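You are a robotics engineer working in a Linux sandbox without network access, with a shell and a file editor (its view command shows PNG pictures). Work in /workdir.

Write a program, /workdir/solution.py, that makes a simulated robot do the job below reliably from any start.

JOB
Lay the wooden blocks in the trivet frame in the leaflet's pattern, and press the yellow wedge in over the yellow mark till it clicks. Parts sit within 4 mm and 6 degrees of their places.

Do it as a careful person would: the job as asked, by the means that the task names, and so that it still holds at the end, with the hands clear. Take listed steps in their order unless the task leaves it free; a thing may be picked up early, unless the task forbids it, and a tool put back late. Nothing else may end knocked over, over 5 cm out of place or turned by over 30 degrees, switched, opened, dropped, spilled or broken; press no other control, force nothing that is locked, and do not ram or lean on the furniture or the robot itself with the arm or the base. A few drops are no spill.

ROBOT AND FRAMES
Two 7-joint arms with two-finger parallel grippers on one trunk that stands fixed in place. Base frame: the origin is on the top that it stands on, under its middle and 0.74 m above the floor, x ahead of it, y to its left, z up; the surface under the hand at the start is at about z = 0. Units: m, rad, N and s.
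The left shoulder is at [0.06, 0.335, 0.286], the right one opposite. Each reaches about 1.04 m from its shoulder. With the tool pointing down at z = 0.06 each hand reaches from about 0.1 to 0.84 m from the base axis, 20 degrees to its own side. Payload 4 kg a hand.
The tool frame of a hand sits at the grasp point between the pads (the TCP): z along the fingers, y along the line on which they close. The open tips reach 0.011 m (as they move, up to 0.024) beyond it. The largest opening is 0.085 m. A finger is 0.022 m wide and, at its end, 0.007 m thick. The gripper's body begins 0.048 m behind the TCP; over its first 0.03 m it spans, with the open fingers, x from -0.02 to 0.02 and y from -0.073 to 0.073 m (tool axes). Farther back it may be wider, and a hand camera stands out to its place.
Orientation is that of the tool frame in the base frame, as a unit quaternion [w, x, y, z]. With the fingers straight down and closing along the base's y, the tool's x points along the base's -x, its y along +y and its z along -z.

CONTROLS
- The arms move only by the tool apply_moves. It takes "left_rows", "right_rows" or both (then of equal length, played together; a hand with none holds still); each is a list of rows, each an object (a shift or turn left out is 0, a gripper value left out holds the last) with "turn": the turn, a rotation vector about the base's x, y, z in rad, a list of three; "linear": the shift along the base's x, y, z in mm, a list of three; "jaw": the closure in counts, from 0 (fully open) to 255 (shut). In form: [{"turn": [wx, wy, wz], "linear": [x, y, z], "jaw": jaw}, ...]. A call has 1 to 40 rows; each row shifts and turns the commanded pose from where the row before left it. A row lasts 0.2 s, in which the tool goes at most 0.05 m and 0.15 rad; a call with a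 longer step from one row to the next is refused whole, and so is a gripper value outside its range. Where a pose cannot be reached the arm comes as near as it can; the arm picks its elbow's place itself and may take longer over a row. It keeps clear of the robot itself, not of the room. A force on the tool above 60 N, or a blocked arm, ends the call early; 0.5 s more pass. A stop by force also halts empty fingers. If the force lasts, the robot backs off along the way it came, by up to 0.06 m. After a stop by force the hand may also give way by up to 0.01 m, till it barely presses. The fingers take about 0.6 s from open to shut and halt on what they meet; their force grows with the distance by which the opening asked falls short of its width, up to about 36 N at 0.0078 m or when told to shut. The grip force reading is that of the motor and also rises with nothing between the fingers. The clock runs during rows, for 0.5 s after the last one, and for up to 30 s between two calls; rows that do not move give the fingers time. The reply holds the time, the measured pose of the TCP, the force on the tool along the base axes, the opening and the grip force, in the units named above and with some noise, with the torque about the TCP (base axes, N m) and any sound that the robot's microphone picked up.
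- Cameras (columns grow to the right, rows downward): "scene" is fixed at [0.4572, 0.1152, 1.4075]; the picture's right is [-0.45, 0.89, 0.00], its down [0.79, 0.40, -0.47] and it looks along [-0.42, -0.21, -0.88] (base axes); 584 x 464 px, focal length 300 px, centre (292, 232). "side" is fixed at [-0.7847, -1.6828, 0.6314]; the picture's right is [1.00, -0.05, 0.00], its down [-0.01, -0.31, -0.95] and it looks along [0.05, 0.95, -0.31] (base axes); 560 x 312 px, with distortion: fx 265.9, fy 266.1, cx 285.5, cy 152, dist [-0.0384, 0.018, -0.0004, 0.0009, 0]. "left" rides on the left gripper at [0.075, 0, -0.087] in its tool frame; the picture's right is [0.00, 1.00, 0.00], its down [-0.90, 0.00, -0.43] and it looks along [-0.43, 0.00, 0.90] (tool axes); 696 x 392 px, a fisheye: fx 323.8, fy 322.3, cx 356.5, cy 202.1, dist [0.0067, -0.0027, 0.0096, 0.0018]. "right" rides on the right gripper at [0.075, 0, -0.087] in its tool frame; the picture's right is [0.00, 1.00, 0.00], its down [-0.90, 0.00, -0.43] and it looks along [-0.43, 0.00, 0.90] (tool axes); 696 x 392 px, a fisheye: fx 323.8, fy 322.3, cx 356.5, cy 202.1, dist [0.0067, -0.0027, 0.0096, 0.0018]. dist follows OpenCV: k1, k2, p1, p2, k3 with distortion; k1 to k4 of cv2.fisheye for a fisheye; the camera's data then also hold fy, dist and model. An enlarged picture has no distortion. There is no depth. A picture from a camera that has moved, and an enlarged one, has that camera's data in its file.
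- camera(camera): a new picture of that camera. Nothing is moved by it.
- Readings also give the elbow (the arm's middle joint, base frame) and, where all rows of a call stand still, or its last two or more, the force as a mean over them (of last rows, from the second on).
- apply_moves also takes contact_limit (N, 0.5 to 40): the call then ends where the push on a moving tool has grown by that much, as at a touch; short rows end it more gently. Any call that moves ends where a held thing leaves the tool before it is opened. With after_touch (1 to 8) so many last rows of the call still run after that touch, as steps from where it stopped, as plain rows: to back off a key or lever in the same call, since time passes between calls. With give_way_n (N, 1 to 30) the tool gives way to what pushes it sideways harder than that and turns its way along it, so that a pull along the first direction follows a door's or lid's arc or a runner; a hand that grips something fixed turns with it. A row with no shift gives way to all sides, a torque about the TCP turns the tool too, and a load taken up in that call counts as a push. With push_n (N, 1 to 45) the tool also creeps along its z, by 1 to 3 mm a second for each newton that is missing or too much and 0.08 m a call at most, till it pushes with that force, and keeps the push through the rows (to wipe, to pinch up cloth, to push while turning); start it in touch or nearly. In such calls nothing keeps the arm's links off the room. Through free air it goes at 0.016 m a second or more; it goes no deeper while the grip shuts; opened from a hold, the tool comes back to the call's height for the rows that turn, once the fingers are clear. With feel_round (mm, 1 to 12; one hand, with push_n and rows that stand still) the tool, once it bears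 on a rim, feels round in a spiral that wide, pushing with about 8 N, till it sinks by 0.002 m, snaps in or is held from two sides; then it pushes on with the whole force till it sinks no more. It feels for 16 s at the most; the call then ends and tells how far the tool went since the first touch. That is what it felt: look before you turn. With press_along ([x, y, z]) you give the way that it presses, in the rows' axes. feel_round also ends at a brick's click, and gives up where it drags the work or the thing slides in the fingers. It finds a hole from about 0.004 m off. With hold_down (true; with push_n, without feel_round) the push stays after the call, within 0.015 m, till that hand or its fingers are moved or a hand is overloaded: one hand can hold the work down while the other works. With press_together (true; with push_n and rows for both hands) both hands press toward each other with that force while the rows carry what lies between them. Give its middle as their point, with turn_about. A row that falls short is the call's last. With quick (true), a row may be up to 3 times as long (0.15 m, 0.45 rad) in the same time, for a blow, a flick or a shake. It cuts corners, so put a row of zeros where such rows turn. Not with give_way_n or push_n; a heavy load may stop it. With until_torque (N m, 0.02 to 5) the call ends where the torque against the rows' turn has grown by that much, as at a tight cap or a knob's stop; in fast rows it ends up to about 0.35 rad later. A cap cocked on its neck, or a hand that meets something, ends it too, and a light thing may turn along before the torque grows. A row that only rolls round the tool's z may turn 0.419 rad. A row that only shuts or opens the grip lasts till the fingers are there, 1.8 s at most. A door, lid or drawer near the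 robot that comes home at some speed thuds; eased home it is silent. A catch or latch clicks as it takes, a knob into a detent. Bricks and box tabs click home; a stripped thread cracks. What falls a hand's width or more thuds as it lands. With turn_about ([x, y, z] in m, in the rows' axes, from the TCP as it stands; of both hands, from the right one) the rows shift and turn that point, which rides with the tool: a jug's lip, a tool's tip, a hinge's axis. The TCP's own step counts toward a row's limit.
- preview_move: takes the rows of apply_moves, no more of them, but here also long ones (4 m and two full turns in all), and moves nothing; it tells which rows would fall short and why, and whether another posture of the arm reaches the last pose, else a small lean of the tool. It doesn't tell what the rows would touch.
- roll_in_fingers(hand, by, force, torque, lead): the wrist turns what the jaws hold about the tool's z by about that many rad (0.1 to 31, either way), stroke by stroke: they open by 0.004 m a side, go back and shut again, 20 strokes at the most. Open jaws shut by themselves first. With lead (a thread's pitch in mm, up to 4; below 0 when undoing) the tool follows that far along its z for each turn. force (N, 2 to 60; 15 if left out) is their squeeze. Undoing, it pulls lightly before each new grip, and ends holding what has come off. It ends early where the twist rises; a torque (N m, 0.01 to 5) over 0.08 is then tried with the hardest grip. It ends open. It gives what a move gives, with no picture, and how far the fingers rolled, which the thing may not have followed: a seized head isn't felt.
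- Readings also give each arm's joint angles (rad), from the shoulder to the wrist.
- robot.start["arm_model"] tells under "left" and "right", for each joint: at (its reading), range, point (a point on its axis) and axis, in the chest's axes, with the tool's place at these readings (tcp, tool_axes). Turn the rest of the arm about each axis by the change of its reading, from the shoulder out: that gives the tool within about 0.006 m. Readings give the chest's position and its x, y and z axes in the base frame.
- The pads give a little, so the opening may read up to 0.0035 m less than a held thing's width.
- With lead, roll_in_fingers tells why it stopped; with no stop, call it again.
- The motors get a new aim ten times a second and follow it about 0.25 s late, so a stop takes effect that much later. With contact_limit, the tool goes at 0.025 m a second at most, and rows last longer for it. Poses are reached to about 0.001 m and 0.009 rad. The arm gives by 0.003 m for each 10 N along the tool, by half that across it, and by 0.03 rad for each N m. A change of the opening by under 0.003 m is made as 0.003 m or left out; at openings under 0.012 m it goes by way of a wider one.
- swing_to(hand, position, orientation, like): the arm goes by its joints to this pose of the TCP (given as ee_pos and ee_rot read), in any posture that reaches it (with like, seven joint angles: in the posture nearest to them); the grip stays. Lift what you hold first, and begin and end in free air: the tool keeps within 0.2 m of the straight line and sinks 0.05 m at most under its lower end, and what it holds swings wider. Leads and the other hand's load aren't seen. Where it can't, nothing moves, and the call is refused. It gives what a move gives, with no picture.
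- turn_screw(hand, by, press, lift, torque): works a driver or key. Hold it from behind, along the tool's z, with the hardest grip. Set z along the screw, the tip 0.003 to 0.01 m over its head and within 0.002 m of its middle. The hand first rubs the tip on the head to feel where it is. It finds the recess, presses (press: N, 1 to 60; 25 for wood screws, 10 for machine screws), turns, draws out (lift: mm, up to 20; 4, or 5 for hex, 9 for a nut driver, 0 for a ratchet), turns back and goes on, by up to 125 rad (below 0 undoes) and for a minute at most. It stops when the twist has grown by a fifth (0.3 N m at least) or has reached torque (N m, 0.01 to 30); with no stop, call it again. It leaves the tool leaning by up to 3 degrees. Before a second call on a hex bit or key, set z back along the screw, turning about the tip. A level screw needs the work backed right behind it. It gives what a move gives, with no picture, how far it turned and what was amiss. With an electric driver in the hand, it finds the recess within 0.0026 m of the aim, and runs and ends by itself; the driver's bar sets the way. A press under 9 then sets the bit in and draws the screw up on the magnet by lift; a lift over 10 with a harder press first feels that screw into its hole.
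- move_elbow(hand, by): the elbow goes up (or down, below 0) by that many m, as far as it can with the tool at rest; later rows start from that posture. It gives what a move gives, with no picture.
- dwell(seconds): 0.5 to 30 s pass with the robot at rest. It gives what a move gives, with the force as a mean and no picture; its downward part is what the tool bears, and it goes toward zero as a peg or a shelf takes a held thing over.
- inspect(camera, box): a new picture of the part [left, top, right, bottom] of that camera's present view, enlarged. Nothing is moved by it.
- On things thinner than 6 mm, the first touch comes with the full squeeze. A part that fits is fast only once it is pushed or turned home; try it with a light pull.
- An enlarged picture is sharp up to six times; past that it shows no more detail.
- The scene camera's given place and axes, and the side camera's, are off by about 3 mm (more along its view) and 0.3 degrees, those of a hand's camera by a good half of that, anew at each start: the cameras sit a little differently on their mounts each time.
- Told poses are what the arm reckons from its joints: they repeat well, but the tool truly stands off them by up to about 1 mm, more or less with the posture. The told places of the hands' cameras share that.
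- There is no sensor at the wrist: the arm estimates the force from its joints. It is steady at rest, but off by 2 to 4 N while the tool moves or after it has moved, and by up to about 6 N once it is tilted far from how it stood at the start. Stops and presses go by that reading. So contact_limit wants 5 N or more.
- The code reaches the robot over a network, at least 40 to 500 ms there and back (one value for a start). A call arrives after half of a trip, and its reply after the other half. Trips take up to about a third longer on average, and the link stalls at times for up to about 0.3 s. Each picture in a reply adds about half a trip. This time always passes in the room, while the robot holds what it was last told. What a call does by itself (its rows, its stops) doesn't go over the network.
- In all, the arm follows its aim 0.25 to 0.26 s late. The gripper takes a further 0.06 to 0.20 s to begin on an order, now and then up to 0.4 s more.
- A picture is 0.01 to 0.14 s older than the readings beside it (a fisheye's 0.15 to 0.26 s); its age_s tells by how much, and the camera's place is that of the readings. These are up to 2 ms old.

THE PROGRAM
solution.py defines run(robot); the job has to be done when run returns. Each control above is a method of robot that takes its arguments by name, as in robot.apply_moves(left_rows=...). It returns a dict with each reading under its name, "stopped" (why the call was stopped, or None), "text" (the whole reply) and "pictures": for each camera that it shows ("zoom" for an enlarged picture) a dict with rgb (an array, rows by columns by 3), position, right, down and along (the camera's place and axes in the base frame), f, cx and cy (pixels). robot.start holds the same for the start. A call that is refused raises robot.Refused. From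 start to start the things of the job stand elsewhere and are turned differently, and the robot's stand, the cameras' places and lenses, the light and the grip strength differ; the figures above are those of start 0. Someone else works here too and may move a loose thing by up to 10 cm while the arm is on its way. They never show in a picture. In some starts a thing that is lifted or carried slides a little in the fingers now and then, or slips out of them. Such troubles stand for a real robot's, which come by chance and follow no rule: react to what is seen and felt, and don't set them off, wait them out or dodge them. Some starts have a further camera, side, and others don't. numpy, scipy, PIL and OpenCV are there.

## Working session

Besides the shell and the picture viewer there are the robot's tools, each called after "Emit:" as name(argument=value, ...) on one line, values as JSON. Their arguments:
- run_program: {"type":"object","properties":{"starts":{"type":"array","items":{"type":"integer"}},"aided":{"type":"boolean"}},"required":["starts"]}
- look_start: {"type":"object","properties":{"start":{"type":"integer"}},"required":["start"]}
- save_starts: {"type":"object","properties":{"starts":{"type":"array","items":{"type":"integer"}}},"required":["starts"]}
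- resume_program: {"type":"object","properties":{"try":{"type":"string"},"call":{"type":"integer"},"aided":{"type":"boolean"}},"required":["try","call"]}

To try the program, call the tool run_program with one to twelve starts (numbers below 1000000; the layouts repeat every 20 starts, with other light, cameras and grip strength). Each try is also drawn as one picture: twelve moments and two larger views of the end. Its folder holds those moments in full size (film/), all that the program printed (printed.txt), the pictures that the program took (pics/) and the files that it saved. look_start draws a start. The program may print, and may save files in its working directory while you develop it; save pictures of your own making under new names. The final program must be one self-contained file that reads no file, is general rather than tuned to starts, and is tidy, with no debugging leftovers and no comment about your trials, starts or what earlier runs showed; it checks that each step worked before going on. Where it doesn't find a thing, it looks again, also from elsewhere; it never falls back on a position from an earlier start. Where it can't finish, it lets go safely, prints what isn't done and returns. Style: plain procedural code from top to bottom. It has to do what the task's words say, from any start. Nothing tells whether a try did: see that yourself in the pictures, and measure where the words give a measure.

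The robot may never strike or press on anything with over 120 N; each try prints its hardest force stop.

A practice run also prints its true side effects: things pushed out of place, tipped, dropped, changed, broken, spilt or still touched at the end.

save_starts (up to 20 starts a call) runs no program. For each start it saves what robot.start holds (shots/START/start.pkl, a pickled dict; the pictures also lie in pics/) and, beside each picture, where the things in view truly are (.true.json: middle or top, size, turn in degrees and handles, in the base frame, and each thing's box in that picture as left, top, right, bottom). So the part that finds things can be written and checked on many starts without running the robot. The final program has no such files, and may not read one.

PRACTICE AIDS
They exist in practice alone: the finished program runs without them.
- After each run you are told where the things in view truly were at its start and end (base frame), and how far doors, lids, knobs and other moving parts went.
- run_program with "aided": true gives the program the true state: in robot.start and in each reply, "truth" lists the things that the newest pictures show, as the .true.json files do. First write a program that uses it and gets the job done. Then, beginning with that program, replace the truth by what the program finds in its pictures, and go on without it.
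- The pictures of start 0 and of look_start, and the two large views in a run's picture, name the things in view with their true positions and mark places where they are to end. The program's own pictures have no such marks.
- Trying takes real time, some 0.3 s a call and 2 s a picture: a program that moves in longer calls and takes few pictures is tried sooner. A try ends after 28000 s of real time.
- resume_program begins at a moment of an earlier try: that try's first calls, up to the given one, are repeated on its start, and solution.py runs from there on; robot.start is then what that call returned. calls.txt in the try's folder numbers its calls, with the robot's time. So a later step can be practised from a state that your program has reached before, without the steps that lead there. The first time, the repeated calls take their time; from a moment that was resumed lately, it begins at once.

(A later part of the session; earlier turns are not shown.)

```bash
cd /workdir; cat src/10_see.py src/20_arms.py
```

```text
# ---------------------------------------------------------------- geometry

def unit(v):
    return np.asarray(v, float) / norm(v)


def rot(vector):
    return cv2.Rodrigues(np.asarray(vector, float))[0]


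def turn_between(a, b):
    return Rotation.from_matrix(b[:3, :3] @ a[:3, :3].T).as_rotvec()


def pose(place=(0, 0, 0), axes=np.eye(3)):
    T = np.eye(4)
    T[:3, :3], T[:3, 3] = axes, place
    return T


def yawed(angle):
    return rot([0, 0, angle])


def heading(v):
    return np.arctan2(v[1], v[0])


def wrap(angle, period=2 * np.pi):
    return (angle + period / 2) % period - period / 2


def inv(T):
    return pose(-T[:3, :3].T @ T[:3, 3], T[:3, :3].T)


def at(T, points):
    return np.asarray(points, float) @ T[:3, :3].T + T[:3, 3]


def shifted(T, shift):
    return pose(T[:3, 3] + shift, T[:3, :3])


def span(x, y, z):
    """A box, as its pose and half size, from its range along each axis."""
    ranges = np.array([x, y, z])
    return pose(ranges.mean(1)), abs(ranges[:, 1] - ranges[:, 0]) / 2


def carried(T, boxes, margin=0.0):
    return [(T @ B, half + margin) for B, half in boxes]


def gap(first, second):
    """The least gap between two lists of boxes, below zero where they overlap."""
    if not first or not second:
        return 1.0
    i, j = np.indices((len(first), len(second))).reshape(2, -1)
    (A, a), (B, b) = [[np.array(column)[k] for column in zip(*boxes)] for boxes, k in ((first, i), (second, j))]
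    u, v = A[:, :3, :3].transpose(0, 2, 1), B[:, :3, :3].transpose(0, 2, 1)
    axes = np.concatenate([u, v, np.cross(u[:, :, None], v[:, None]).reshape(-1, 9, 3) + 1e-9], 1)
    axes /= norm(axes, axis=2, keepdims=True)
    apart = abs(axes @ (A - B)[:, :3, 3:]) - abs(axes @ A[:, :3, :3]) @ a[..., None] - abs(axes @ B[:, :3, :3]) @ b[..., None]
    return apart.max(1).min()


def fingertip(width):
    """How far the tips reach beyond the TCP at this opening."""
    return np.sqrt(0.05715 ** 2 - (width / 2 - 0.005) ** 2) - 0.0323


def finger_boxes(width):
    tip, pad = fingertip(width), width / 2
    return [span((-x, x), (s * inner, s * outer), (tip - back, tip - front)) for s in (-1, 1)
            for x, inner, outer, front, back in ((0.011, pad, pad + FINGER, 0, 0.007),
                                                 (0.0135, pad, pad + 0.0135, 0.007, 0.04),
                                                 (0.02, 0.003 + 0.3 * width, 0.062 + 0.14 * width, 0.038, 0.09))]


def body_boxes():
    """The gripper's body with the wrist, the camera and the housing above it."""
    return [span((-0.057, 0.04), (-0.016, 0.016), (-0.125, -0.075)), span((-0.038, 0.038), (-0.04, 0.04), (-0.35, -0.075)),
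            span((0.04, 0.105), (-0.016, 0.016), (-0.125, -0.077)), span((0, 0.088), (-0.052, 0.052), (-0.165, -0.128))]


def outline(edges, spacing, chamfer=0.0):
    """Points along edges, each given by its two ends and the normals of its two faces."""
    rows = []
    for a, b, n1, n2 in edges:
        a, b = np.array(a, float), np.array(b, float)
        count = max(int(norm(b - a) / spacing), 2)
        for s in np.linspace(0, 1, count + 2)[1:-1]:
            rows.append([*(a + s * (b - a)), *unit(b - a), *n1, *n2])
    rows = np.array(rows)
    return dict(points=rows[:, :3], along=rows[:, 3:6], n1=rows[:, 6:9], n2=rows[:, 9:], chamfer=chamfer)


def prism(length, section):
    """The edges of a bar along x with this convex, anticlockwise (y, z) section."""
    h, n = length / 2, len(section)
    sides = np.roll(section, -1, 0) - section
    normals = [unit([0, dz, -dy]) for dy, dz in sides]
    edges = [([-h, *section[i]], [h, *section[i]], normals[i - 1], normals[i]) for i in range(n)]
    return edges + [([s * h, *section[i]], [s * h, *section[(i + 1) % n]], normals[i], [s, 0, 0])
                    for i in range(n) for s in (-1, 1)]


def box_edges(half):
    return prism(2 * half[0], np.array([[-1, -1], [1, -1], [1, 1], [-1, 1]]) * half[1:])


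# ---------------------------------------------------------------- pictures

def make_view(picture, width, offset):
    """A hand camera's picture, with the tool's pose and the camera's corrected place."""
    axes = np.array([picture["right"], picture["down"], picture["along"]]).T
    tool = pose(picture["position"], axes) @ inv(CAMERA)
    return dict(picture, axes=axes, tool=tool, eye=at(tool, CAMERA[:3, 3] + offset),
                image=cv2.GaussianBlur(picture["rgb"].astype(np.float32), (0, 0), 0.7),
                hand=carried(tool, finger_boxes(width), 0.0012))


def project(view, points):
    x, y, z = np.moveaxis((points - view["eye"]) @ view["axes"], -1, 0)
    if view.get("model") == "fisheye":
        r = np.hypot(x, y) + 1e-12
        angle = np.minimum(np.arctan2(r, z), 1.4)
        scale = angle * np.polyval([*view["dist"][::-1], 1], angle ** 2) / r
    else:
        scale = 1 / np.maximum(z, 1e-3)
    return np.stack([view["cx"] + view["f"] * scale * x,
                     view["cy"] + view.get("fy", view["f"]) * scale * y], -1) - 0.5


def sample(view, pixels):
    grid = pixels.reshape(len(pixels), -1, 2).astype(np.float32)
    colours = cv2.remap(view["image"], grid, None, cv2.INTER_LINEAR, borderMode=cv2.BORDER_REPLICATE)
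    return colours.reshape(*pixels.shape[:-1], 3)


def in_sight(view, points, boxes=()):
    """Which points lie in the picture and behind neither the fingers nor one of the boxes."""
    rows, columns = view["image"].shape[:2]
    pixels = project(view, points)
    seen = (pixels > 4).all(-1) & (pixels < [columns - 5, rows - 5]).all(-1)
    if view.get("model") == "fisheye":
        seen &= np.hypot(*np.moveaxis(pixels - [view["cx"], view["cy"]], -1, 0)) < 0.47 * columns
    for T, half in [*view["hand"], *boxes]:
        eye = (view["eye"] - T[:3, 3]) @ T[:3, :3]
        ray = (points - view["eye"]) @ T[:3, :3] + 1e-12
        a, b = (-half - eye) / ray, (half - eye) / ray
        enter, leave = np.minimum(a, b).max(-1), np.maximum(a, b).min(-1)
        seen &= ~((enter < leave) & (enter < 1) & (leave > 0))
    return seen


def visible_edges(view, shape, T, boxes):
    """The shape's edge points that this view shows, their directions and which of them are on its rim."""
    to_eye = at(inv(T), view["eye"]) - shape["points"]
    n1, n2 = shape["n1"], shape["n2"]
    f1, f2 = (n1 * to_eye).sum(1), (n2 * to_eye).sum(1)
    rim = (f1 > 0) != (f2 > 0)
    share = np.where(rim, (f1 > 0) == (f1 + f2 > 0), 0.5)[:, None]
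    points = at(T, shape["points"] - shape["chamfer"] * (share * n1 + (1 - share) * n2))
    keep = ((f1 > 0) | (f2 > 0)) & in_sight(view, points, boxes)
    return points[keep], shape["along"][keep] @ T[:3, :3].T, rim[keep]


def find_edges(view, points, along, reach):
    """Across each edge point, the offset (m) to the best step in colour, and that step's strength."""
    pixels = project(view, points)
    slope = np.stack([project(view, points + e) - pixels for e in 1e-4 * np.eye(3)], -1) / 1e-4
    tangent = np.einsum("nij,nj->ni", slope, along)
    tangent /= norm(tangent, axis=1, keepdims=True) + 1e-9
    normal = tangent[:, ::-1] * [-1, 1]
    pull = np.einsum("ni,nij->nj", normal, slope)
    scale = norm(pull, axis=1)
    reach = np.maximum(reach * scale, 1.5)
    steps = np.arange(-int(reach.max()) - 3, int(reach.max()) + 4)
    spots = (pixels[:, None, None] + steps[:, None, None] * normal[:, None, None]
             + np.array([-1.5, 0, 1.5])[:, None] * tangent[:, None, None])
    colours = sample(view, spots).mean(2)
    strength = (norm(colours[:, 2:] - colours[:, :-2], axis=2)
                / np.sqrt(colours[:, 1:-1].mean(2) + 25))
    before, here, after = strength[:, :-2], strength[:, 1:-1], strength[:, 2:]
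    steps = steps[2:-2]
    rating = here * ((here >= before) & (here >= after)) * np.exp(-(steps / reach[:, None]) ** 2)
    best = np.arange(len(points)), rating.argmax(1)
    bend = np.maximum(2 * here[best] - before[best] - after[best], 1e-6)
    offset = steps[best[1]] + np.clip((after[best] - before[best]) / (2 * bend), -0.5, 0.5)
    return offset / scale, here[best] * (rating[best] > 0), pull / scale[:, None], scale


def fit(views, shape, T, reaches, sigma, boxes=(), A=np.eye(3)):
    """Moves the shape's pose onto the edges in the views.

    sigma tells how far the pose may lie off its first guess: three shifts along and three turns about the axes A.
    Returns the pose and the share of the outline that the views bear out.
    """
    guess, stiffness = T, np.diag(1 / np.square(sigma))
    for reach in reaches:
        rows = []
        for view in views:
            points, along, rim = visible_edges(view, shape, T, boxes)
            if len(points):
                offset, strength, pull, scale = find_edges(view, points, along, reach)
                rows.append(np.column_stack([pull @ A, np.cross(points - T[:3, 3], pull) @ A, offset, strength, scale, rim]))
        if sum(len(r) for r in rows) < 12:
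            return T, 0.0
        rows = np.vstack(rows)
        J, (offset, strength, scale, rim) = rows[:, :6], rows[:, 6:].T
        noise = np.hypot(0.0004, 0.7 / scale)
        trust = strength ** 2 / (strength ** 2 + FAINT ** 2) * np.where(rim, 1, 0.4)
        off, step = np.r_[(T - guess)[:3, 3] @ A, turn_between(guess, T) @ A], np.zeros(6)
        for _ in range(4):
            weight = trust / noise ** 2 / (1 + ((offset - J @ step) / np.maximum(noise, reach / 3)) ** 2) ** 2
            step = np.linalg.solve(J.T @ (J * weight[:, None]) + stiffness, J.T @ (weight * offset) - stiffness @ off)
        T = pose(T[:3, 3] + A @ step[:3], rot(A @ step[3:]) @ T[:3, :3])
    borne = trust * np.exp(-((offset - J @ step) / (1.5 * noise)) ** 2)
    return T, borne.sum() / np.where(rim, 1, 0.4).sum()


def camera_offset(view, width):
    """How far the camera sits off its given place, told by where it sees the fingers' edges."""
    edges, x, pad = [], [1, 0, 0], width / 2
    for s in (-1, 1):
        edges += [([face, s * (pad + y), back], [face, s * (pad + y), front], x, x) for face, y, back, front in
                  ((0.011, 0.00184, -0.02, 0.004), (0.011, 0.00706, -0.02, -0.003), (-0.011, 0.00035, -0.018, 0.002))]
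        edges += [([0.011, s * (pad + 0.0025), z], [0.011, s * (pad + 0.0065), z], x, x) for z in (-0.0262, 0.0082)]
    shape, view = outline(edges, 0.001), dict(view, hand=[])
    T, _ = max((fit([view], shape, view["tool"] @ pose(guess), [0.0015, 0.001, 0.001, 0.0005], [0.03] * 3 + [1e-6] * 3)
                for guess in itertools.product((-0.002, 0, 0.002), repeat=3)), key=lambda result: result[1])
    return -at(inv(view["tool"]), T[:3, 3])


# ---------------------------------------------------------------- arms

ARCHES = [(0, 0, 0), (0, 0, 0.05), (0.06, 0, 0.05), (0, 0, 0.12), (-0.06, 0, 0.05), (0.12, 0, 0.12)]


def other(hand):
    return "right" if hand == "left" else "left"


def tool(job, hand):
    w, x, y, z = job["now"][hand + "_ee_rot"]
    return pose(job["now"][hand + "_ee_pos"], Rotation.from_quat([x, y, z, w]).as_matrix())


def opening(job, hand):
    return job["now"][hand + "_width"]


def jaw_for(width):
    return int(round(np.interp(width, [0, 0.0151, 0.0315, 0.0451, 0.0653, 0.0852], [255, 210, 160, 120, 60, 0])))


def downward(place, facing, lean=(0, 0, 0)):
    """A tool pose with the fingers down and the camera on the side of this heading."""
    return pose(place, rot(lean) @ yawed(facing) @ np.diag([1.0, -1, -1]))


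def from_shoulder(hand, T):
    return at(T, [0, 0, -WRIST]) - SHOULDER * [1, SIDE[hand], 1]


def joints(hand, T):
    """The joint angles that reach a tool pose with the elbow up."""
    wrist = from_shoulder(hand, T)
    elbow = np.arccos(np.clip((wrist @ wrist - UPPER_ARM ** 2 - FOREARM ** 2) / (2 * UPPER_ARM * FOREARM), -1, 1))
    lift = np.arccos(unit(wrist)[2]) - np.arctan2(FOREARM * np.sin(elbow), UPPER_ARM + FOREARM * np.cos(elbow))
    rest = (yawed(heading(wrist)) @ rot([0, lift + elbow, 0])).T @ T[:3, :3] @ yawed(np.pi)
    twist, bend, roll = heading(rest[:, 2]), np.arccos(np.clip(rest[2, 2], -1, 1)), heading(rest[2] * [-1, 1, 0])
    s = SIDE[hand]
    return np.array([-s * heading(wrist), lift, 0, elbow, s * twist, bend, s * roll])


def in_reach(hand, T, slack=0.0):
    """Whether the arm takes this pose at ease, clear of the mast and of where the other one is parked."""
    angles, wrist = joints(hand, T), from_shoulder(hand, T)
    return (np.all(angles < JOINTS_MOST + slack) and np.all(angles > JOINTS_LEAST - slack)
            and np.hypot(*wrist[:2]) > 0.15 and SIDE[hand] * wrist[1] + SHOULDER[1] > -0.29 - 0.1 * slack)


def part_box(part):
    return part["T"], HALF[part["kind"]]


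def thing_boxes(job, but=None):
    """The parts and the frame, as last seen."""
    boxes = [part_box(part) for part in job["parts"] if part is not but]
    if job["frame"] is not None:
        (x, y), (inner_x, inner_y) = OUTSIDE, INSIDE
        boxes += laid_boxes(job, job["frame"])
        boxes += carried(job["frame"], [span((s * inner_x, s * x), (-y, y), (-WALL, WALL)) for s in (-1, 1)]
                         + [span((-x, x), (s * inner_y, s * y), (-WALL, WALL)) for s in (-1, 1)]
                         + [span((-x, x), (-y, y), (-WALL, 0))])
    return boxes


def room_gap(job, T, width):
    """How far the hand stays from the mast, the arms' feet, the leaflet and the wall."""
    boxes = carried(T, finger_boxes(width) + body_boxes())
    posts = min((norm(np.maximum(abs(at(inv(B), POSTS[:, :3])) - half, 0), axis=1) - POSTS[:, 3]).min() for B, half in boxes)
    return min(posts, gap(boxes, job["leaflet"] + job["wall"]))


def clearance(job, hand, T, width, but=None, alone=False):
    """How much room the hand has at a pose, beyond the margins that it needs; alone: with the other hand parked."""
    things = thing_boxes(job, but)
    board = [span((-1, 1), (-1, 1), (-1, BOARD))]
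    rest = carried(rest_pose(other(hand)) if alone else job["aim"][other(hand)],
                   finger_boxes(opening(job, other(hand))) + body_boxes())
    fingers, body = carried(T, finger_boxes(width)), carried(T, body_boxes())
    return min(gap(fingers, things) - 0.002, gap(body, things + board) - 0.006,
               gap(fingers + body, rest) - 0.008, room_gap(job, T, width) - 0.012)


def take_reply(job, reply, hand):
    """Keeps a reply's readings and the commanded pose. Tells whether the call ran to its end."""
    job["now"] = reply
    debug_reply(hand, reply)  # DEBUG
    done = not reply["stopped"] and "out of reach" not in reply["text"]
    if not done:
        job["aim"][hand] = tool(job, hand)
    return done


def move(job, hand, path, pace=0.035, jaw=None, still=0, **options):
    """Takes the tool through these poses. Tells whether it got there."""
    rows = []
    for a, b in zip([job["aim"][hand], *path], path):
        shift, turn = b[:3, 3] - a[:3, 3], turn_between(a, b)
        count = int(max(norm(shift) / pace, norm(turn) / 0.14)) + 1
        rows += [dict(linear=(1000 * shift / count).tolist(), turn=(turn / count).tolist()) for _ in range(count)]
    rows += [dict(linear=[0, 0, 0]) for _ in range(still)]
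    if jaw is not None:
        rows[0]["jaw"] = jaw
    debug_drop(job, hand, rows, path, pace)  # DEBUG
    job["aim"][hand] = path[-1]
    return all(take_reply(job, job["robot"].apply_moves(**{hand + "_rows": rows[i:i + 40]}, **options), hand)
               for i in range(0, len(rows), 40))


def set_jaw(job, hand, width):
    rows = [dict(jaw=jaw_for(width)), dict(linear=[0, 0, 0])]
    return take_reply(job, job["robot"].apply_moves(**{hand + "_rows": rows}), hand)


def lean_and_facing(T):
    axis = np.cross(-UP, T[:3, 2])
    lean = axis / (norm(axis) + 1e-9) * np.arctan2(norm(axis), -T[2, 2])
    return lean, heading(rot(-lean) @ T[:3, 0])


def free_path(hand, start, goal, arch, long_way):
    """Poses from start to goal that arch by this much and keep the wrist away from the shoulder."""
    (lean0, facing0), (lean1, facing1) = lean_and_facing(start), lean_and_facing(goal)
    turn = wrap(facing1 - facing0)
    turn -= long_way * np.sign(turn) * 2 * np.pi
    least = min(np.hypot(*from_shoulder(hand, start)[:2]), np.hypot(*from_shoulder(hand, goal)[:2]), 0.28)
    count = int(max(norm(goal[:3, 3] - start[:3, 3]) / 0.03, np.hypot(turn, norm(lean1 - lean0)) / 0.13, norm(arch) / 0.01)) + 1
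    path = []
    for s in np.linspace(0, 1, count + 1)[1:]:
        place = (1 - s) * start[:3, 3] + s * goal[:3, 3] + np.array(arch) * min(1, 4 * s, 4 - 4 * s)
        T = downward(place, facing0 + s * turn, (1 - s) * lean0 + s * lean1)
        out = from_shoulder(hand, T) * [1, 1, 0]
        path.append(shifted(T, unit(out) * max(0, least - norm(out))))
    return path


def route(job, hand, start, goal, width):
    """The clearest of a few ways through free air from start to goal; None if none is clear."""
    held, things = job["held"][hand], thing_boxes(job)
    best, best_room = None, min(clearance(job, hand, start, width), 0) - 0.004
    for arch, long_way in itertools.product(ARCHES, (0, 1, -1)):
        path = free_path(hand, start, goal, arch, long_way)
        rolls = [joints(hand, T)[6] for T in [start, *path]]
        if abs(np.diff(rolls)).max() < 2 and all(in_reach(hand, T, 0.2) for T in path):
            room = min(clearance(job, hand, T, width) for T in path)
            if held:
                room = min(room, gap([(T @ held["T"], HALF[held["kind"]]) for T in path], things) - 0.005)
            if room > best_room + 0.002:
                best, best_room = path, room
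            if room > 0.003:
                break
    return best


def travel(job, hand, goal, width=None):
    """Goes through free air to a pose. Tells whether it got there."""
    path = route(job, hand, job["aim"][hand], goal, max(opening(job, hand), width or 0))
    if path is None: debug("noroute", hand, job["aim"][hand][:3, 3], goal[:3, 3], start=job["aim"][hand], goal=goal, parts=job["parts"])  # DEBUG
    if path is None or not move(job, hand, path, 0.045, None if width is None else jaw_for(width), still=3):
        return False
    if norm(tool(job, hand)[:3, 3] - goal[:3, 3]) > 0.002:
        job["aim"][hand] = tool(job, hand)
        return move(job, hand, [goal], still=3)
    return True


def rest_pose(hand, height=0.44):
    return downward([0.36, 0.33 * SIDE[hand], height], -SIDE[hand] * np.pi / 2)


def straighten(job, hand, T):
    """Swings the arm into the elbow-up posture at this pose."""
    x, y, z, w = Rotation.from_matrix(T[:3, :3]).as_quat().tolist()
    reply = job["robot"].swing_to(hand=hand, position=T[:3, 3].tolist(), orientation=[w, x, y, z],
                                  like=joints(hand, T).tolist())
    job["aim"][hand] = T
    return take_reply(job, reply, hand)


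def park(job, hand):
    """Takes a hand up and aside, out of the other's way."""
    goal = rest_pose(hand)
    if norm(job["aim"][hand][:3, 3] - goal[:3, 3]) > 0.01 and not travel(job, hand, goal):
        move(job, hand, [shifted(job["aim"][hand], 0.08 * UP)])
        travel(job, hand, goal)
    if abs(np.array(job["now"][hand + "_joint angles"]) - joints(hand, job["aim"][hand])).max() > 0.5:
        straighten(job, hand, goal)


def look(job, hand, point=None, size=0.05):
    """A picture from a hand's camera; with a point, an enlarged one of that much round it."""
    if point is None:
        picture = job["robot"].camera(camera=hand)["pictures"][hand]
    else:
        lens = job["lens"][hand]
        camera = tool(job, hand) @ CAMERA
        middle = project(dict(lens, eye=camera[:3, 3], axes=camera[:3, :3]), point)
        reach = min(lens["f"] * size / norm(point - camera[:3, 3]), 190)
        middle = np.clip(middle, reach, np.array(lens["rgb"].shape[1::-1]) - reach)
        box = np.r_[middle - reach, middle + reach].astype(int).tolist()
        picture = job["robot"].inspect(camera=hand, box=box)["pictures"]["zoom"]
    debug_picture(job, hand, picture)  # DEBUG
    return dict(make_view(picture, opening(job, hand), job["offset"][hand]), name=hand)


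def get_ready(job):
    """Brings both arms into a known posture and measures where their cameras sit and where the wall is."""
    for hand in SIDE:
        job["aim"][hand] = tool(job, hand)
        move(job, hand, [pose([0.35, 0.25 * SIDE[hand], 0.35], job["aim"][hand][:3, :3])], jaw=0)
    for hand in SIDE:
        if not straighten(job, hand, rest_pose(hand, 0.35)):
            raise RuntimeError(f"the {hand} arm could not take its working posture")
        move(job, hand, [rest_pose(hand)], still=3)
        view = look(job, hand)
        job["offset"][hand] = camera_offset(view, opening(job, hand))
        if hand == "left":
            end = table_end(view)
            debug("end", end)  # DEBUG
            job["wall"] = [span((-1, 1), (end - 0.015, 2), (0, 1)), span((-1, 0.15), (end - 0.09, 2), (0.1, 1))]


def sweep(job, stops, x, height):
    """Pictures of the table from above, taken with each hand at these distances from the middle."""
    views = []
    for hand in SIDE:
        park(job, other(hand))
        for y in stops:
            if travel(job, hand, downward([x, y * SIDE[hand], height], -SIDE[hand] * np.pi / 2),
                      None if job["held"][hand] else OPEN):
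                views.append(look(job, hand))
    return views
```

```bash
cd /workdir; cat src/30_find.py
```

```text
# ---------------------------------------------------------------- finding things

PITCH = 0.002
GRID = np.stack(np.meshgrid(np.arange(0, 0.6, PITCH), np.arange(-0.7, 0.6, PITCH), 0.02, indexing="ij"), -1)[:, :, 0]
REACHES = [0.006, 0.004, 0.003, 0.002, 0.0015, 0.001, 0.0008]
FREE, FLAT = [0.01, 0.01, 0.002, 0.3, 0.3, 0.3], [0.01, 0.01, 0.002, 1e-4, 1e-4, 0.3]
UPRIGHT = [0.02, 0.02, 0.02, 0.03, 0.03, 0.03]
TAPER = np.array([[-0.004, -0.011], [0.004, -0.011], [0.007, -0.004], [0.007, 0.011], [-0.007, 0.011], [-0.007, -0.004]])
WOODS = dict(maple=(1.5, 1.27, 0.88), cherry=(0.95, 0.39, 0.25), walnut=(0.42, 0.31, 0.26))
TONES = np.array([[1, 0, 0], [-1, 1, 1], [0, -1, 0]], np.float32)
DOUBTFUL, ABSENT = 2.8, 6.0
PRINT_SCALE, EASEL_TILT = 0.447, np.radians(60)


def ring_edges(half, z, normals):
    """The four edges of a level rectangle; normals gives an edge's faces from its outward direction."""
    size = np.r_[half, 0]
    return [((out - np.cross(UP, out)) * size + z * UP, (out + np.cross(UP, out)) * size + z * UP, *normals(out))
            for out in np.array([[1, 0, 0], [0, 1, 0], [-1, 0, 0], [0, -1, 0]])]


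def frame_edges():
    x, y = INSIDE - [MARK, 0]
    return (ring_edges(OUTSIDE, WALL, lambda out: (UP, out)) + ring_edges(OUTSIDE, -0.006, lambda out: (-UP, out))
            + ring_edges(INSIDE, WALL, lambda out: (UP, -out)) + ring_edges(INSIDE, 0, lambda out: (-out, -out))
            + [([x, -y, 0], [x, y, 0], UP, UP)])


SHAPE = dict(long=outline(box_edges(HALF["long"]), 0.003, 0.001), square=outline(box_edges(HALF["square"]), 0.003, 0.001),
             wedge=outline(prism(2 * HALF["wedge"][0], TAPER), 0.003, 0.0005),
             frame=outline(frame_edges(), 0.005, 0.0005),
             panel=outline(ring_edges(PRINT_SCALE * OUTSIDE, 0, lambda out: (UP, -UP)), 0.003))


def tones(view, points):
    """The colours at these places as redness, yellowness and lightness, on a log scale."""
    return np.log(sample(view, project(view, points)) + 5) @ TONES


def yellowness(colours):
    return colours[..., 1] - 1.2 * abs(colours[..., 0])


def unlike(colour):
    """How far a colour lies from that of each wood, allowing for shade and glare."""
    shade, glare = np.meshgrid(np.linspace(-1, 1, 41), np.linspace(0, 1, 41))
    found = {}
    for wood, rgb in WOODS.items():
        light = (np.exp(shade)[..., None] * rgb) ** 2.2 + glare[..., None] ** 2.2
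        off = (np.log(light) / 2.2 @ TONES - colour) / [0.07, 0.06, 0.1]
        found[wood] = np.sqrt(np.min((off ** 2).sum(-1) + (shade / 0.35) ** 2 + (glare / 0.4) ** 2))
    return found


def table_end(view):
    """How far to the left the table's wood reaches."""
    strip = np.stack(np.meshgrid(np.arange(0.2, 0.45, 0.01), np.arange(0.48, 0.85, 0.004), 0, indexing="ij"), -1)[:, :, 0]
    warmth = np.ma.median(np.ma.array(tones(view, strip)[..., :2].sum(-1), mask=~in_sight(view, strip)), 0)
    return strip[0, np.argmin(warmth[6:] - warmth[:-6]), 1]


def board_grey(views):
    """A camera's rendering of the grey board, the commonest colour in the middle of the table."""
    middle = GRID[(abs(GRID[..., 0] - 0.33) < 0.11) & (abs(GRID[..., 1]) < 0.25)][::7]
    seen = np.vstack([tones(view, middle)[in_sight(view, middle)] for view in views])
    return np.median(seen[norm(seen[:, :2] - np.median(seen[:, :2], 0), axis=1) < 0.08], 0)


def colour_at(job, views, points):
    seen = np.vstack([tones(view, points)[in_sight(view, points)] - job["grey"][view["name"]] for view in views])
    return np.median(seen, 0) if len(seen) else np.zeros(3)


def table_map(job, views, lift=0.0):
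    """The table from above, each spot taken mainly from the views most nearly over it."""
    total, weight, plane = 0, 1e-9, GRID + lift * UP
    for view in views:
        inward = ndimage.distance_transform_edt(in_sight(view, plane))
        slant = norm(plane[..., :2] - view["eye"][:2], axis=2) / view["eye"][2]
        share = (np.minimum(inward / 15, 1) * np.exp(-10 * slant))[..., None]
        total, weight = total + share * (tones(view, plane) - job["grey"][view["name"]]), weight + share
    return (total / weight).astype(np.float32)


def matches(image, half, angles, count):
    """Where a rectangle differs most from what lies on each of its sides: row, column and angle, the best first."""
    rows, columns = image.shape[:2]
    size, (long, short) = int(np.hypot(rows, columns)), np.round(half[:2] / PITCH).astype(int)
    scores, add_up = [], np.ones((1, 3))
    for angle in angles:
        M = cv2.getRotationMatrix2D((columns / 2, rows / 2), -float(angle), 1)
        M[:, 2] += (size - columns) / 2, (size - rows) / 2
        turned = cv2.warpAffine(image, M, (size, size))
        end, side = cv2.blur(turned, (2 * short - 3, 3)), cv2.blur(turned, (3, 2 * long - 3))
        steps = [cv2.transform((np.roll(strip, s * (far - 3), axis) - np.roll(strip, s * (far + 3), axis)) ** 2, add_up) ** 0.5
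                 for strip, far, axis in ((end, long, 0), (side, short, 1)) for s in (-1, 1)]
        mean, square = (cv2.blur(power, (2 * short - 3, 2 * long - 3)) for power in (turned, turned ** 2))
        score = 1 / sum(1 / (step + 0.01) for step in steps) / np.sqrt(abs(cv2.transform(square - mean ** 2, add_up)) + 0.01)
        scores.append(cv2.warpAffine(score, M, (columns, rows), flags=cv2.INTER_LINEAR | cv2.WARP_INVERSE_MAP))
    best, angle = np.max(scores, 0), np.radians(angles)[np.argmax(scores, 0)]
    peaks = sorted(np.argwhere(best == ndimage.maximum_filter(best, 15)), key=lambda peak: -best[tuple(peak)])
    return [(i, j, angle[i, j]) for i, j in peaks[:count]]


def guesses_on_table(image, kind, count):
    angles = np.arange(0, 90 if kind == "square" else 180, 10)
    return [pose(GRID[i, j], yawed(angle)) for i, j, angle in matches(image, HALF[kind], angles, count)]


def views_of(views, T, count=3):
    """The views that show a place best, all from one camera."""
    around = at(T, 0.015 * np.r_[np.eye(3), -np.eye(3)])
    showing = sorted((view for view in views if in_sight(view, around).mean() > 0.8),
                     key=lambda view: norm(view["eye"] - T[:3, 3]))
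    cameras = [[view for view in showing if view["name"] == hand][:count] for hand in SIDE]
    return max(cameras, key=lambda mine: sum(norm(view["eye"] - T[:3, 3]) ** -4 for view in mine[:2]))


def best_fit(views, kind, guesses, sigma, boxes=(), reaches=REACHES, **options):
    return max((fit(views, SHAPE[kind], T, reaches, sigma, boxes, **options) for T in guesses), key=lambda result: result[1])


def settle(views, kind, T, tries, solids):
    """A part's pose near a guess and outside these boxes: lying flat if that fits as well as any, else leaning."""
    def best_of(guesses, sigma):
        fits = [fit(views, SHAPE[kind], guess, REACHES, sigma, solids) for guess in guesses]
        return max(((P, share + 20 * min(gap([(P, HALF[kind])], solids) + 0.003, 0)) for P, share in fits),
                   key=lambda result: result[1])

    rng, level = np.random.default_rng(0), pose(T[:3, 3], yawed(heading(T[:3, 0])))
    toward_eye = (views[0]["eye"] - T[:3, 3]) / (views[0]["eye"][2] - T[2, 3]) - UP
    shifts = [np.zeros(3), 0.008 * toward_eye, 0.016 * toward_eye + 0.002 * UP, -0.009 * UP, 0.009 * (toward_eye + UP)]
    rolls = [pose(axes=rot([k * np.pi / 2, 0, 0])) for k in range(4 if kind == "wedge" else 1)]
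    flat, quality = best_of([shifted(level, shift) @ roll for shift in shifts for roll in rolls], FLAT)
    if not 0.25 < quality < 0.78:
        return flat, quality
    guesses = [T, flat]
    for k in range(tries):
        side = rot(np.pi / 2 * np.eye(3)[k // 2 % 2]) if k % 2 and kind != "wedge" else np.eye(3)
        turn = rot(rng.normal(size=3) * ([0.3, 0.1, 0.05] if kind == "wedge" else [0.25, 0.25, 0.15]))
        guesses.append(shifted(flat, rng.normal(size=3) * 0.003 + shifts[k // 4 % 2]) @ pose(axes=turn @ side))
    leaning, better = best_of(guesses, FREE)
    return (leaning, better - 0.07) if better - 0.07 > quality else (flat, quality)


def taper_up(view, T):
    """Whether the wedge that seems upright at this pose shows the shaded slopes of its underside."""
    strips = at(T, [[(x, y, 0.01) for x in np.linspace(-0.05, 0.05, 21)] for y in (0, -0.0054, 0.0054)])
    light = tones(view, strips)[:, in_sight(view, strips).all(0), 2]
    return light.size > 0 and np.median(light[1:] - light[0], 1).max() < -0.13


def patch(T, half):
    """Points on the face of a box that looks up most."""
    axis = np.argmax(abs(T[2, :3]))
    spots = np.array(list(itertools.product(np.linspace(-0.6, 0.6, 5), repeat=2)))
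    return at(T, np.insert(spots, axis, np.sign(T[2, axis]), 1) * half)


def slot_at(row, column, cells, wood):
    middle = [-INSIDE[0] + CELL * (column + cells / 2), INSIDE[1] - CELL * (row + 0.5), HALF["long"][2]]
    return dict(kind="long" if cells == 2 else "square", wood=wood, T=pose(middle), row=row, filled=False)


def read_panel(job, views, T):
    """The blocks' places in the order of laying, from the picture of the trivet from above. Empty if it is unclear."""
    def printed(x, y, half):
        return colour_at(job, views, patch(T @ pose([PRINT_SCALE * x, PRINT_SCALE * y, 0]), PRINT_SCALE * np.r_[half, 0]))

    cells = np.array([[printed(*slot_at(row, column, 1, None)["T"][:2, 3], [0.012, 0.012]) for column in range(COLUMNS)]
                      for row in range(ROWS)])
    red, light = [(c - c.min()) / (np.ptp(c) + 1e-6) for c in (cells[..., 0], cells[..., 2])]
    woods = np.where(light > 0.7, "maple", np.where(red > 0.55, "cherry", "walnut"))
    spread = max(norm(cells[woods == wood] - np.median(cells[woods == wood], 0), axis=1).max() for wood in set(woods.flat))
    if len(set(woods.flat)) < 3 or spread > 0.3 * np.ptp(cells[..., 2]):
        return []
    if yellowness(printed(INSIDE[0] - MARK / 2, 0, [0.004, 0.05])) < yellowness(cells).max():
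        return []
    slots = []
    for row in range(ROWS):
        column = 0
        while column < COLUMNS:
            size = 2 if column + 1 < COLUMNS and woods[row, column] == woods[row, column + 1] else 1
            slots.append(slot_at(row, column, size, str(woods[row, column])))
            column += size
    return slots + [dict(kind="wedge", wood="yellow", row=None, filled=False,
                         T=pose([INSIDE[0] - MARK / 2, 0, HALF["wedge"][2]], yawed(np.pi / 2)))]


def find_panels(views):
    """Poses of dark upright rectangles on the leaflet that stands behind the board, the clearest first."""
    slope = np.array([np.cos(EASEL_TILT), 0, np.sin(EASEL_TILT)])
    axes = np.column_stack([[0, -1, 0], slope, np.cross([0, -1, 0], slope)])
    across, up = np.meshgrid(np.arange(-0.45, 0.45, PITCH), np.arange(-0.06, 0.3, PITCH), indexing="ij")
    found = []
    for view, foot in itertools.product(views, (0.49, 0.55)):
        sheet = at(pose([foot, 0, 0], axes), np.stack([across, up, 0 * up], -1))
        for i, j, _ in matches(tones(view, sheet) * in_sight(view, sheet)[..., None], PRINT_SCALE * OUTSIDE, [0], 4):
            T, quality = best_fit([view], "panel", [pose(sheet[i, j], axes)], UPRIGHT)
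            if quality > 0.6 and in_sight(view, at(T, SHAPE["panel"]["points"])).all():
                found.append((quality, T))
    return [T for _, T in sorted(found, key=lambda result: -result[0])]


def read_leaflet(job, views):
    """Reads the pattern from close by and notes where the leaflet stands. Tells whether it could."""
    for guess in find_panels(views)[:4]:
        hand = "left" if guess[1, 3] > 0 else "right"
        park(job, other(hand))
        if travel(job, hand, downward(guess[:3, 3] + [-0.22, 0, 0.2], -SIDE[hand] * np.pi / 2)):
            view = look(job, hand, guess[:3, 3], 0.08)
            guesses = [shifted(guess, shift) for shift in 0.008 * np.r_[np.eye(3), -np.eye(3)]]
            T, quality = best_fit([view], "panel", guesses, [0.02] * 3 + [0.1] * 3, reaches=[0.012, 0.009, *REACHES])
            job["slots"] = read_panel(job, [view], T) if quality > 0.75 else []
            if job["slots"]:
                job["leaflet"] = carried(T, [span((-0.39, 0.07), (-0.08, 0.27), (-0.2, 0.002))])
                return True
    return False


def laid_boxes(job, frame):
    return [(frame @ slot["T"], HALF[slot["kind"]]) for slot in job["slots"] if slot["filled"]]


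def ground_boxes(job):
    """What a loose part cannot lie in: the table, the frame's floor and the laid blocks."""
    x, y = OUTSIDE
    floor = carried(job["frame"], [span((-x, x), (-y, y), (-0.1, 0)), span((-1, 1), (-1, 1), (-0.1, -0.02))])
    return floor + laid_boxes(job, job["frame"])


def find_frame(job, views, bars):
    """Finds the frame from the yellow bar that is its mark."""
    guesses = [bar @ pose(axes=yawed(side * np.pi / 2)) @ pose([MARK / 2 - INSIDE[0], 0, 0]) for bar in bars for side in (1, -1)]
    best = 0.5
    for guess in guesses + [job["frame"]] * (job["frame"] is not None):
        near = views_of(views, guess, 4)
        T, _ = fit(near, SHAPE["frame"], guess, [0.01, 0.008], [0.02, 0.02, 0.001, 1e-4, 1e-4, 0.3], laid_boxes(job, guess))
        T, quality = best_fit(near, "frame", [T], [0.01, 0.01, 0.002, 0.003, 0.003, 0.3], laid_boxes(job, T))
        if quality > best:
            job["frame"], best = T, quality
    return best > 0.5


def misfit(part, slot):
    """How unlikely it is that a thing that was seen is the part for this place."""
    if part["kind"] != slot["kind"]:
        return 100
    off = 0 if part["kind"] == "wedge" else 2 * part["unlike"][slot["wood"]] - 1.5 * min(part["unlike"].values())
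    return off + 8 * max(0.9 - part["quality"], 0)


def yellow_bars(colours, count):
    return guesses_on_table(np.dstack([np.clip(yellowness(colours), 0, 0.7)] * 3), "wedge", count)


def guesses_in(colours, lift, counts):
    """Kinds and poses of what may be parts in a map of the table at this height."""
    contrast = colours * np.array([1.5, 1.5, 1], np.float32)
    guesses = [("wedge", T) for T in yellow_bars(colours, counts[0])]
    guesses += [(kind, T) for kind, count in zip(("long", "square"), counts[1:]) for T in guesses_on_table(contrast, kind, count)]
    return [(kind, shifted(T, lift * UP)) for kind, T in guesses]


def on_mark(job, T):
    T = inv(job["frame"]) @ T
    return abs(T[0, 3] - INSIDE[0] + MARK / 2) < 0.012 and abs(T[1, 3]) < 0.02 and abs(T[1, 0]) > 0.98


def try_guesses(job, views, guesses, seen, daylight, credit):
    """Adds to the things seen those guesses that have a part's colour, fitted to the views."""
    solids = ground_boxes(job)
    for kind, guess in guesses:
        near = views_of(views, guess)
        taken = job["leaflet"] + solids + [part_box(part) for part in seen if part["quality"] > 0.72]
        if not near or gap([(guess, np.full(3, 0.001))], taken) < 0:
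            continue
        red, yellow, _ = colour = colour_at(job, near, patch(guess, 0.7 * HALF[kind]))
        if red < -0.13 or yellow < -0.1 or (yellowness(colour) > 0.4) != (kind == "wedge"):
            continue
        T, quality = settle(near, kind, guess, 8, solids)
        if quality < 0.38 or gap([(T, HALF[kind])], job["leaflet"]) < -0.003 or (kind == "wedge" and on_mark(job, T)):
            continue
        shade = daylight[tuple(np.round((guess[:2, 3] - GRID[0, 0, :2]) / PITCH).astype(int))]
        colours = [colour_at(job, near, patch(T, HALF[kind])) - [0, 0, 0.6 * shade]]
        colours += [known for place, known in job["colours"] if norm((T - place)[:3, 3]) < 0.01]
        off = unlike(colours[-1])
        twins = [job["frame"] @ slot["T"] for slot in job["slots"] if slot["filled"] and slot["wood"] == min(off, key=off.get)]
        doubt = 0.17 * sum(norm((T - place)[:2, 3]) < 0.015 for place in job["phantoms"] + twins)
        seen.append(dict(kind=kind, T=T, quality=quality + credit - doubt, unlike=off))


def name_parts(job, seen):
    """Chooses among the things seen the parts that are still needed. Returns the worst misfit."""
    parts, needs = [], [slot for slot in job["slots"] if not slot["filled"]]
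    for part in sorted(seen, key=lambda part: -part["quality"] - 0.1 * (part["kind"] != "square")):
        if gap([part_box(part)], [part_box(known) for known in parts]) > -0.006:
            parts.append(part)
    cost = np.array([[misfit(part, slot) for part in parts] + [ABSENT] * len(needs) for slot in needs])
    pairs = linear_sum_assignment(cost)
    job["parts"] = [dict(parts[j], wood=needs[i]["wood"]) for i, j in zip(*pairs) if j < len(parts)]
    return cost[pairs].max()


def find_things(job, views):
    """Finds the frame and the loose parts, also on top of the laid ones. Returns the worst misfit."""
    colours, seen = table_map(job, views), []
    if not find_frame(job, views, yellow_bars(colours, 4)):
        return ABSENT
    outside = (abs(at(inv(job["frame"]), GRID)[..., :2]) - OUTSIDE).max(-1)
    lightness = np.clip(128 + 60 * colours[..., 2] * (outside > 0), 0, 255).astype(np.uint8)
    daylight = (cv2.medianBlur(lightness, 51) - 128.0) / 60
    try_guesses(job, views, [(part["kind"], part["T"]) for part in job["parts"] if part["quality"] > 0.72], seen, daylight, 0.06)
    try_guesses(job, views, guesses_in(colours, 0, (4, 22, 40)), seen, daylight, 0)
    if name_parts(job, seen) > DOUBTFUL:
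        for lift in (0.015, 0.031):
            raised = table_map(job, views, lift + 0.006) * (outside < 0.05)[..., None]
            try_guesses(job, views, guesses_in(raised, lift, (2, 12, 16)), seen, daylight, -0.1)
    return name_parts(job, seen)


def survey(job):
    """Looks over the table, from lower down and elsewhere while something is missing."""
    views = []
    for stops, x, height, limit in (((0.46, 0.33, 0.19, 0.05), 0.31, 0.31, DOUBTFUL),
                                    ((0.5, 0.39, 0.28, 0.17, 0.06), 0.37, 0.2, ABSENT),
                                    ((0.23, 0.13, 0.03), 0.25, 0.2, ABSENT)):
        views += sweep(job, stops, x, height)
        for hand in SIDE:
            if hand not in job["grey"]:
                job["grey"][hand] = board_grey([view for view in views if view["name"] == hand])
        if (job["slots"] or read_leaflet(job, views)) and find_things(job, views) < limit:
            break
    else:
        job["phantoms"], job["colours"] = [], []
    if not job["slots"] or job["frame"] is None:
        raise RuntimeError("the leaflet's pattern or the frame was not found")
    job["level"] += [T[:3, 3] for T in [job["frame"]] + [part["T"] for part in job["parts"]]
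                     if T[2, 2] > 0.99 and abs(T[2, 3] - job["frame"][2, 3] - 0.002) < 0.004]
    debug("survey", len(views), len(job["parts"]), job["frame"][:3, 3], parts=job["parts"], frame=job["frame"], slots=job["slots"])  # DEBUG
```

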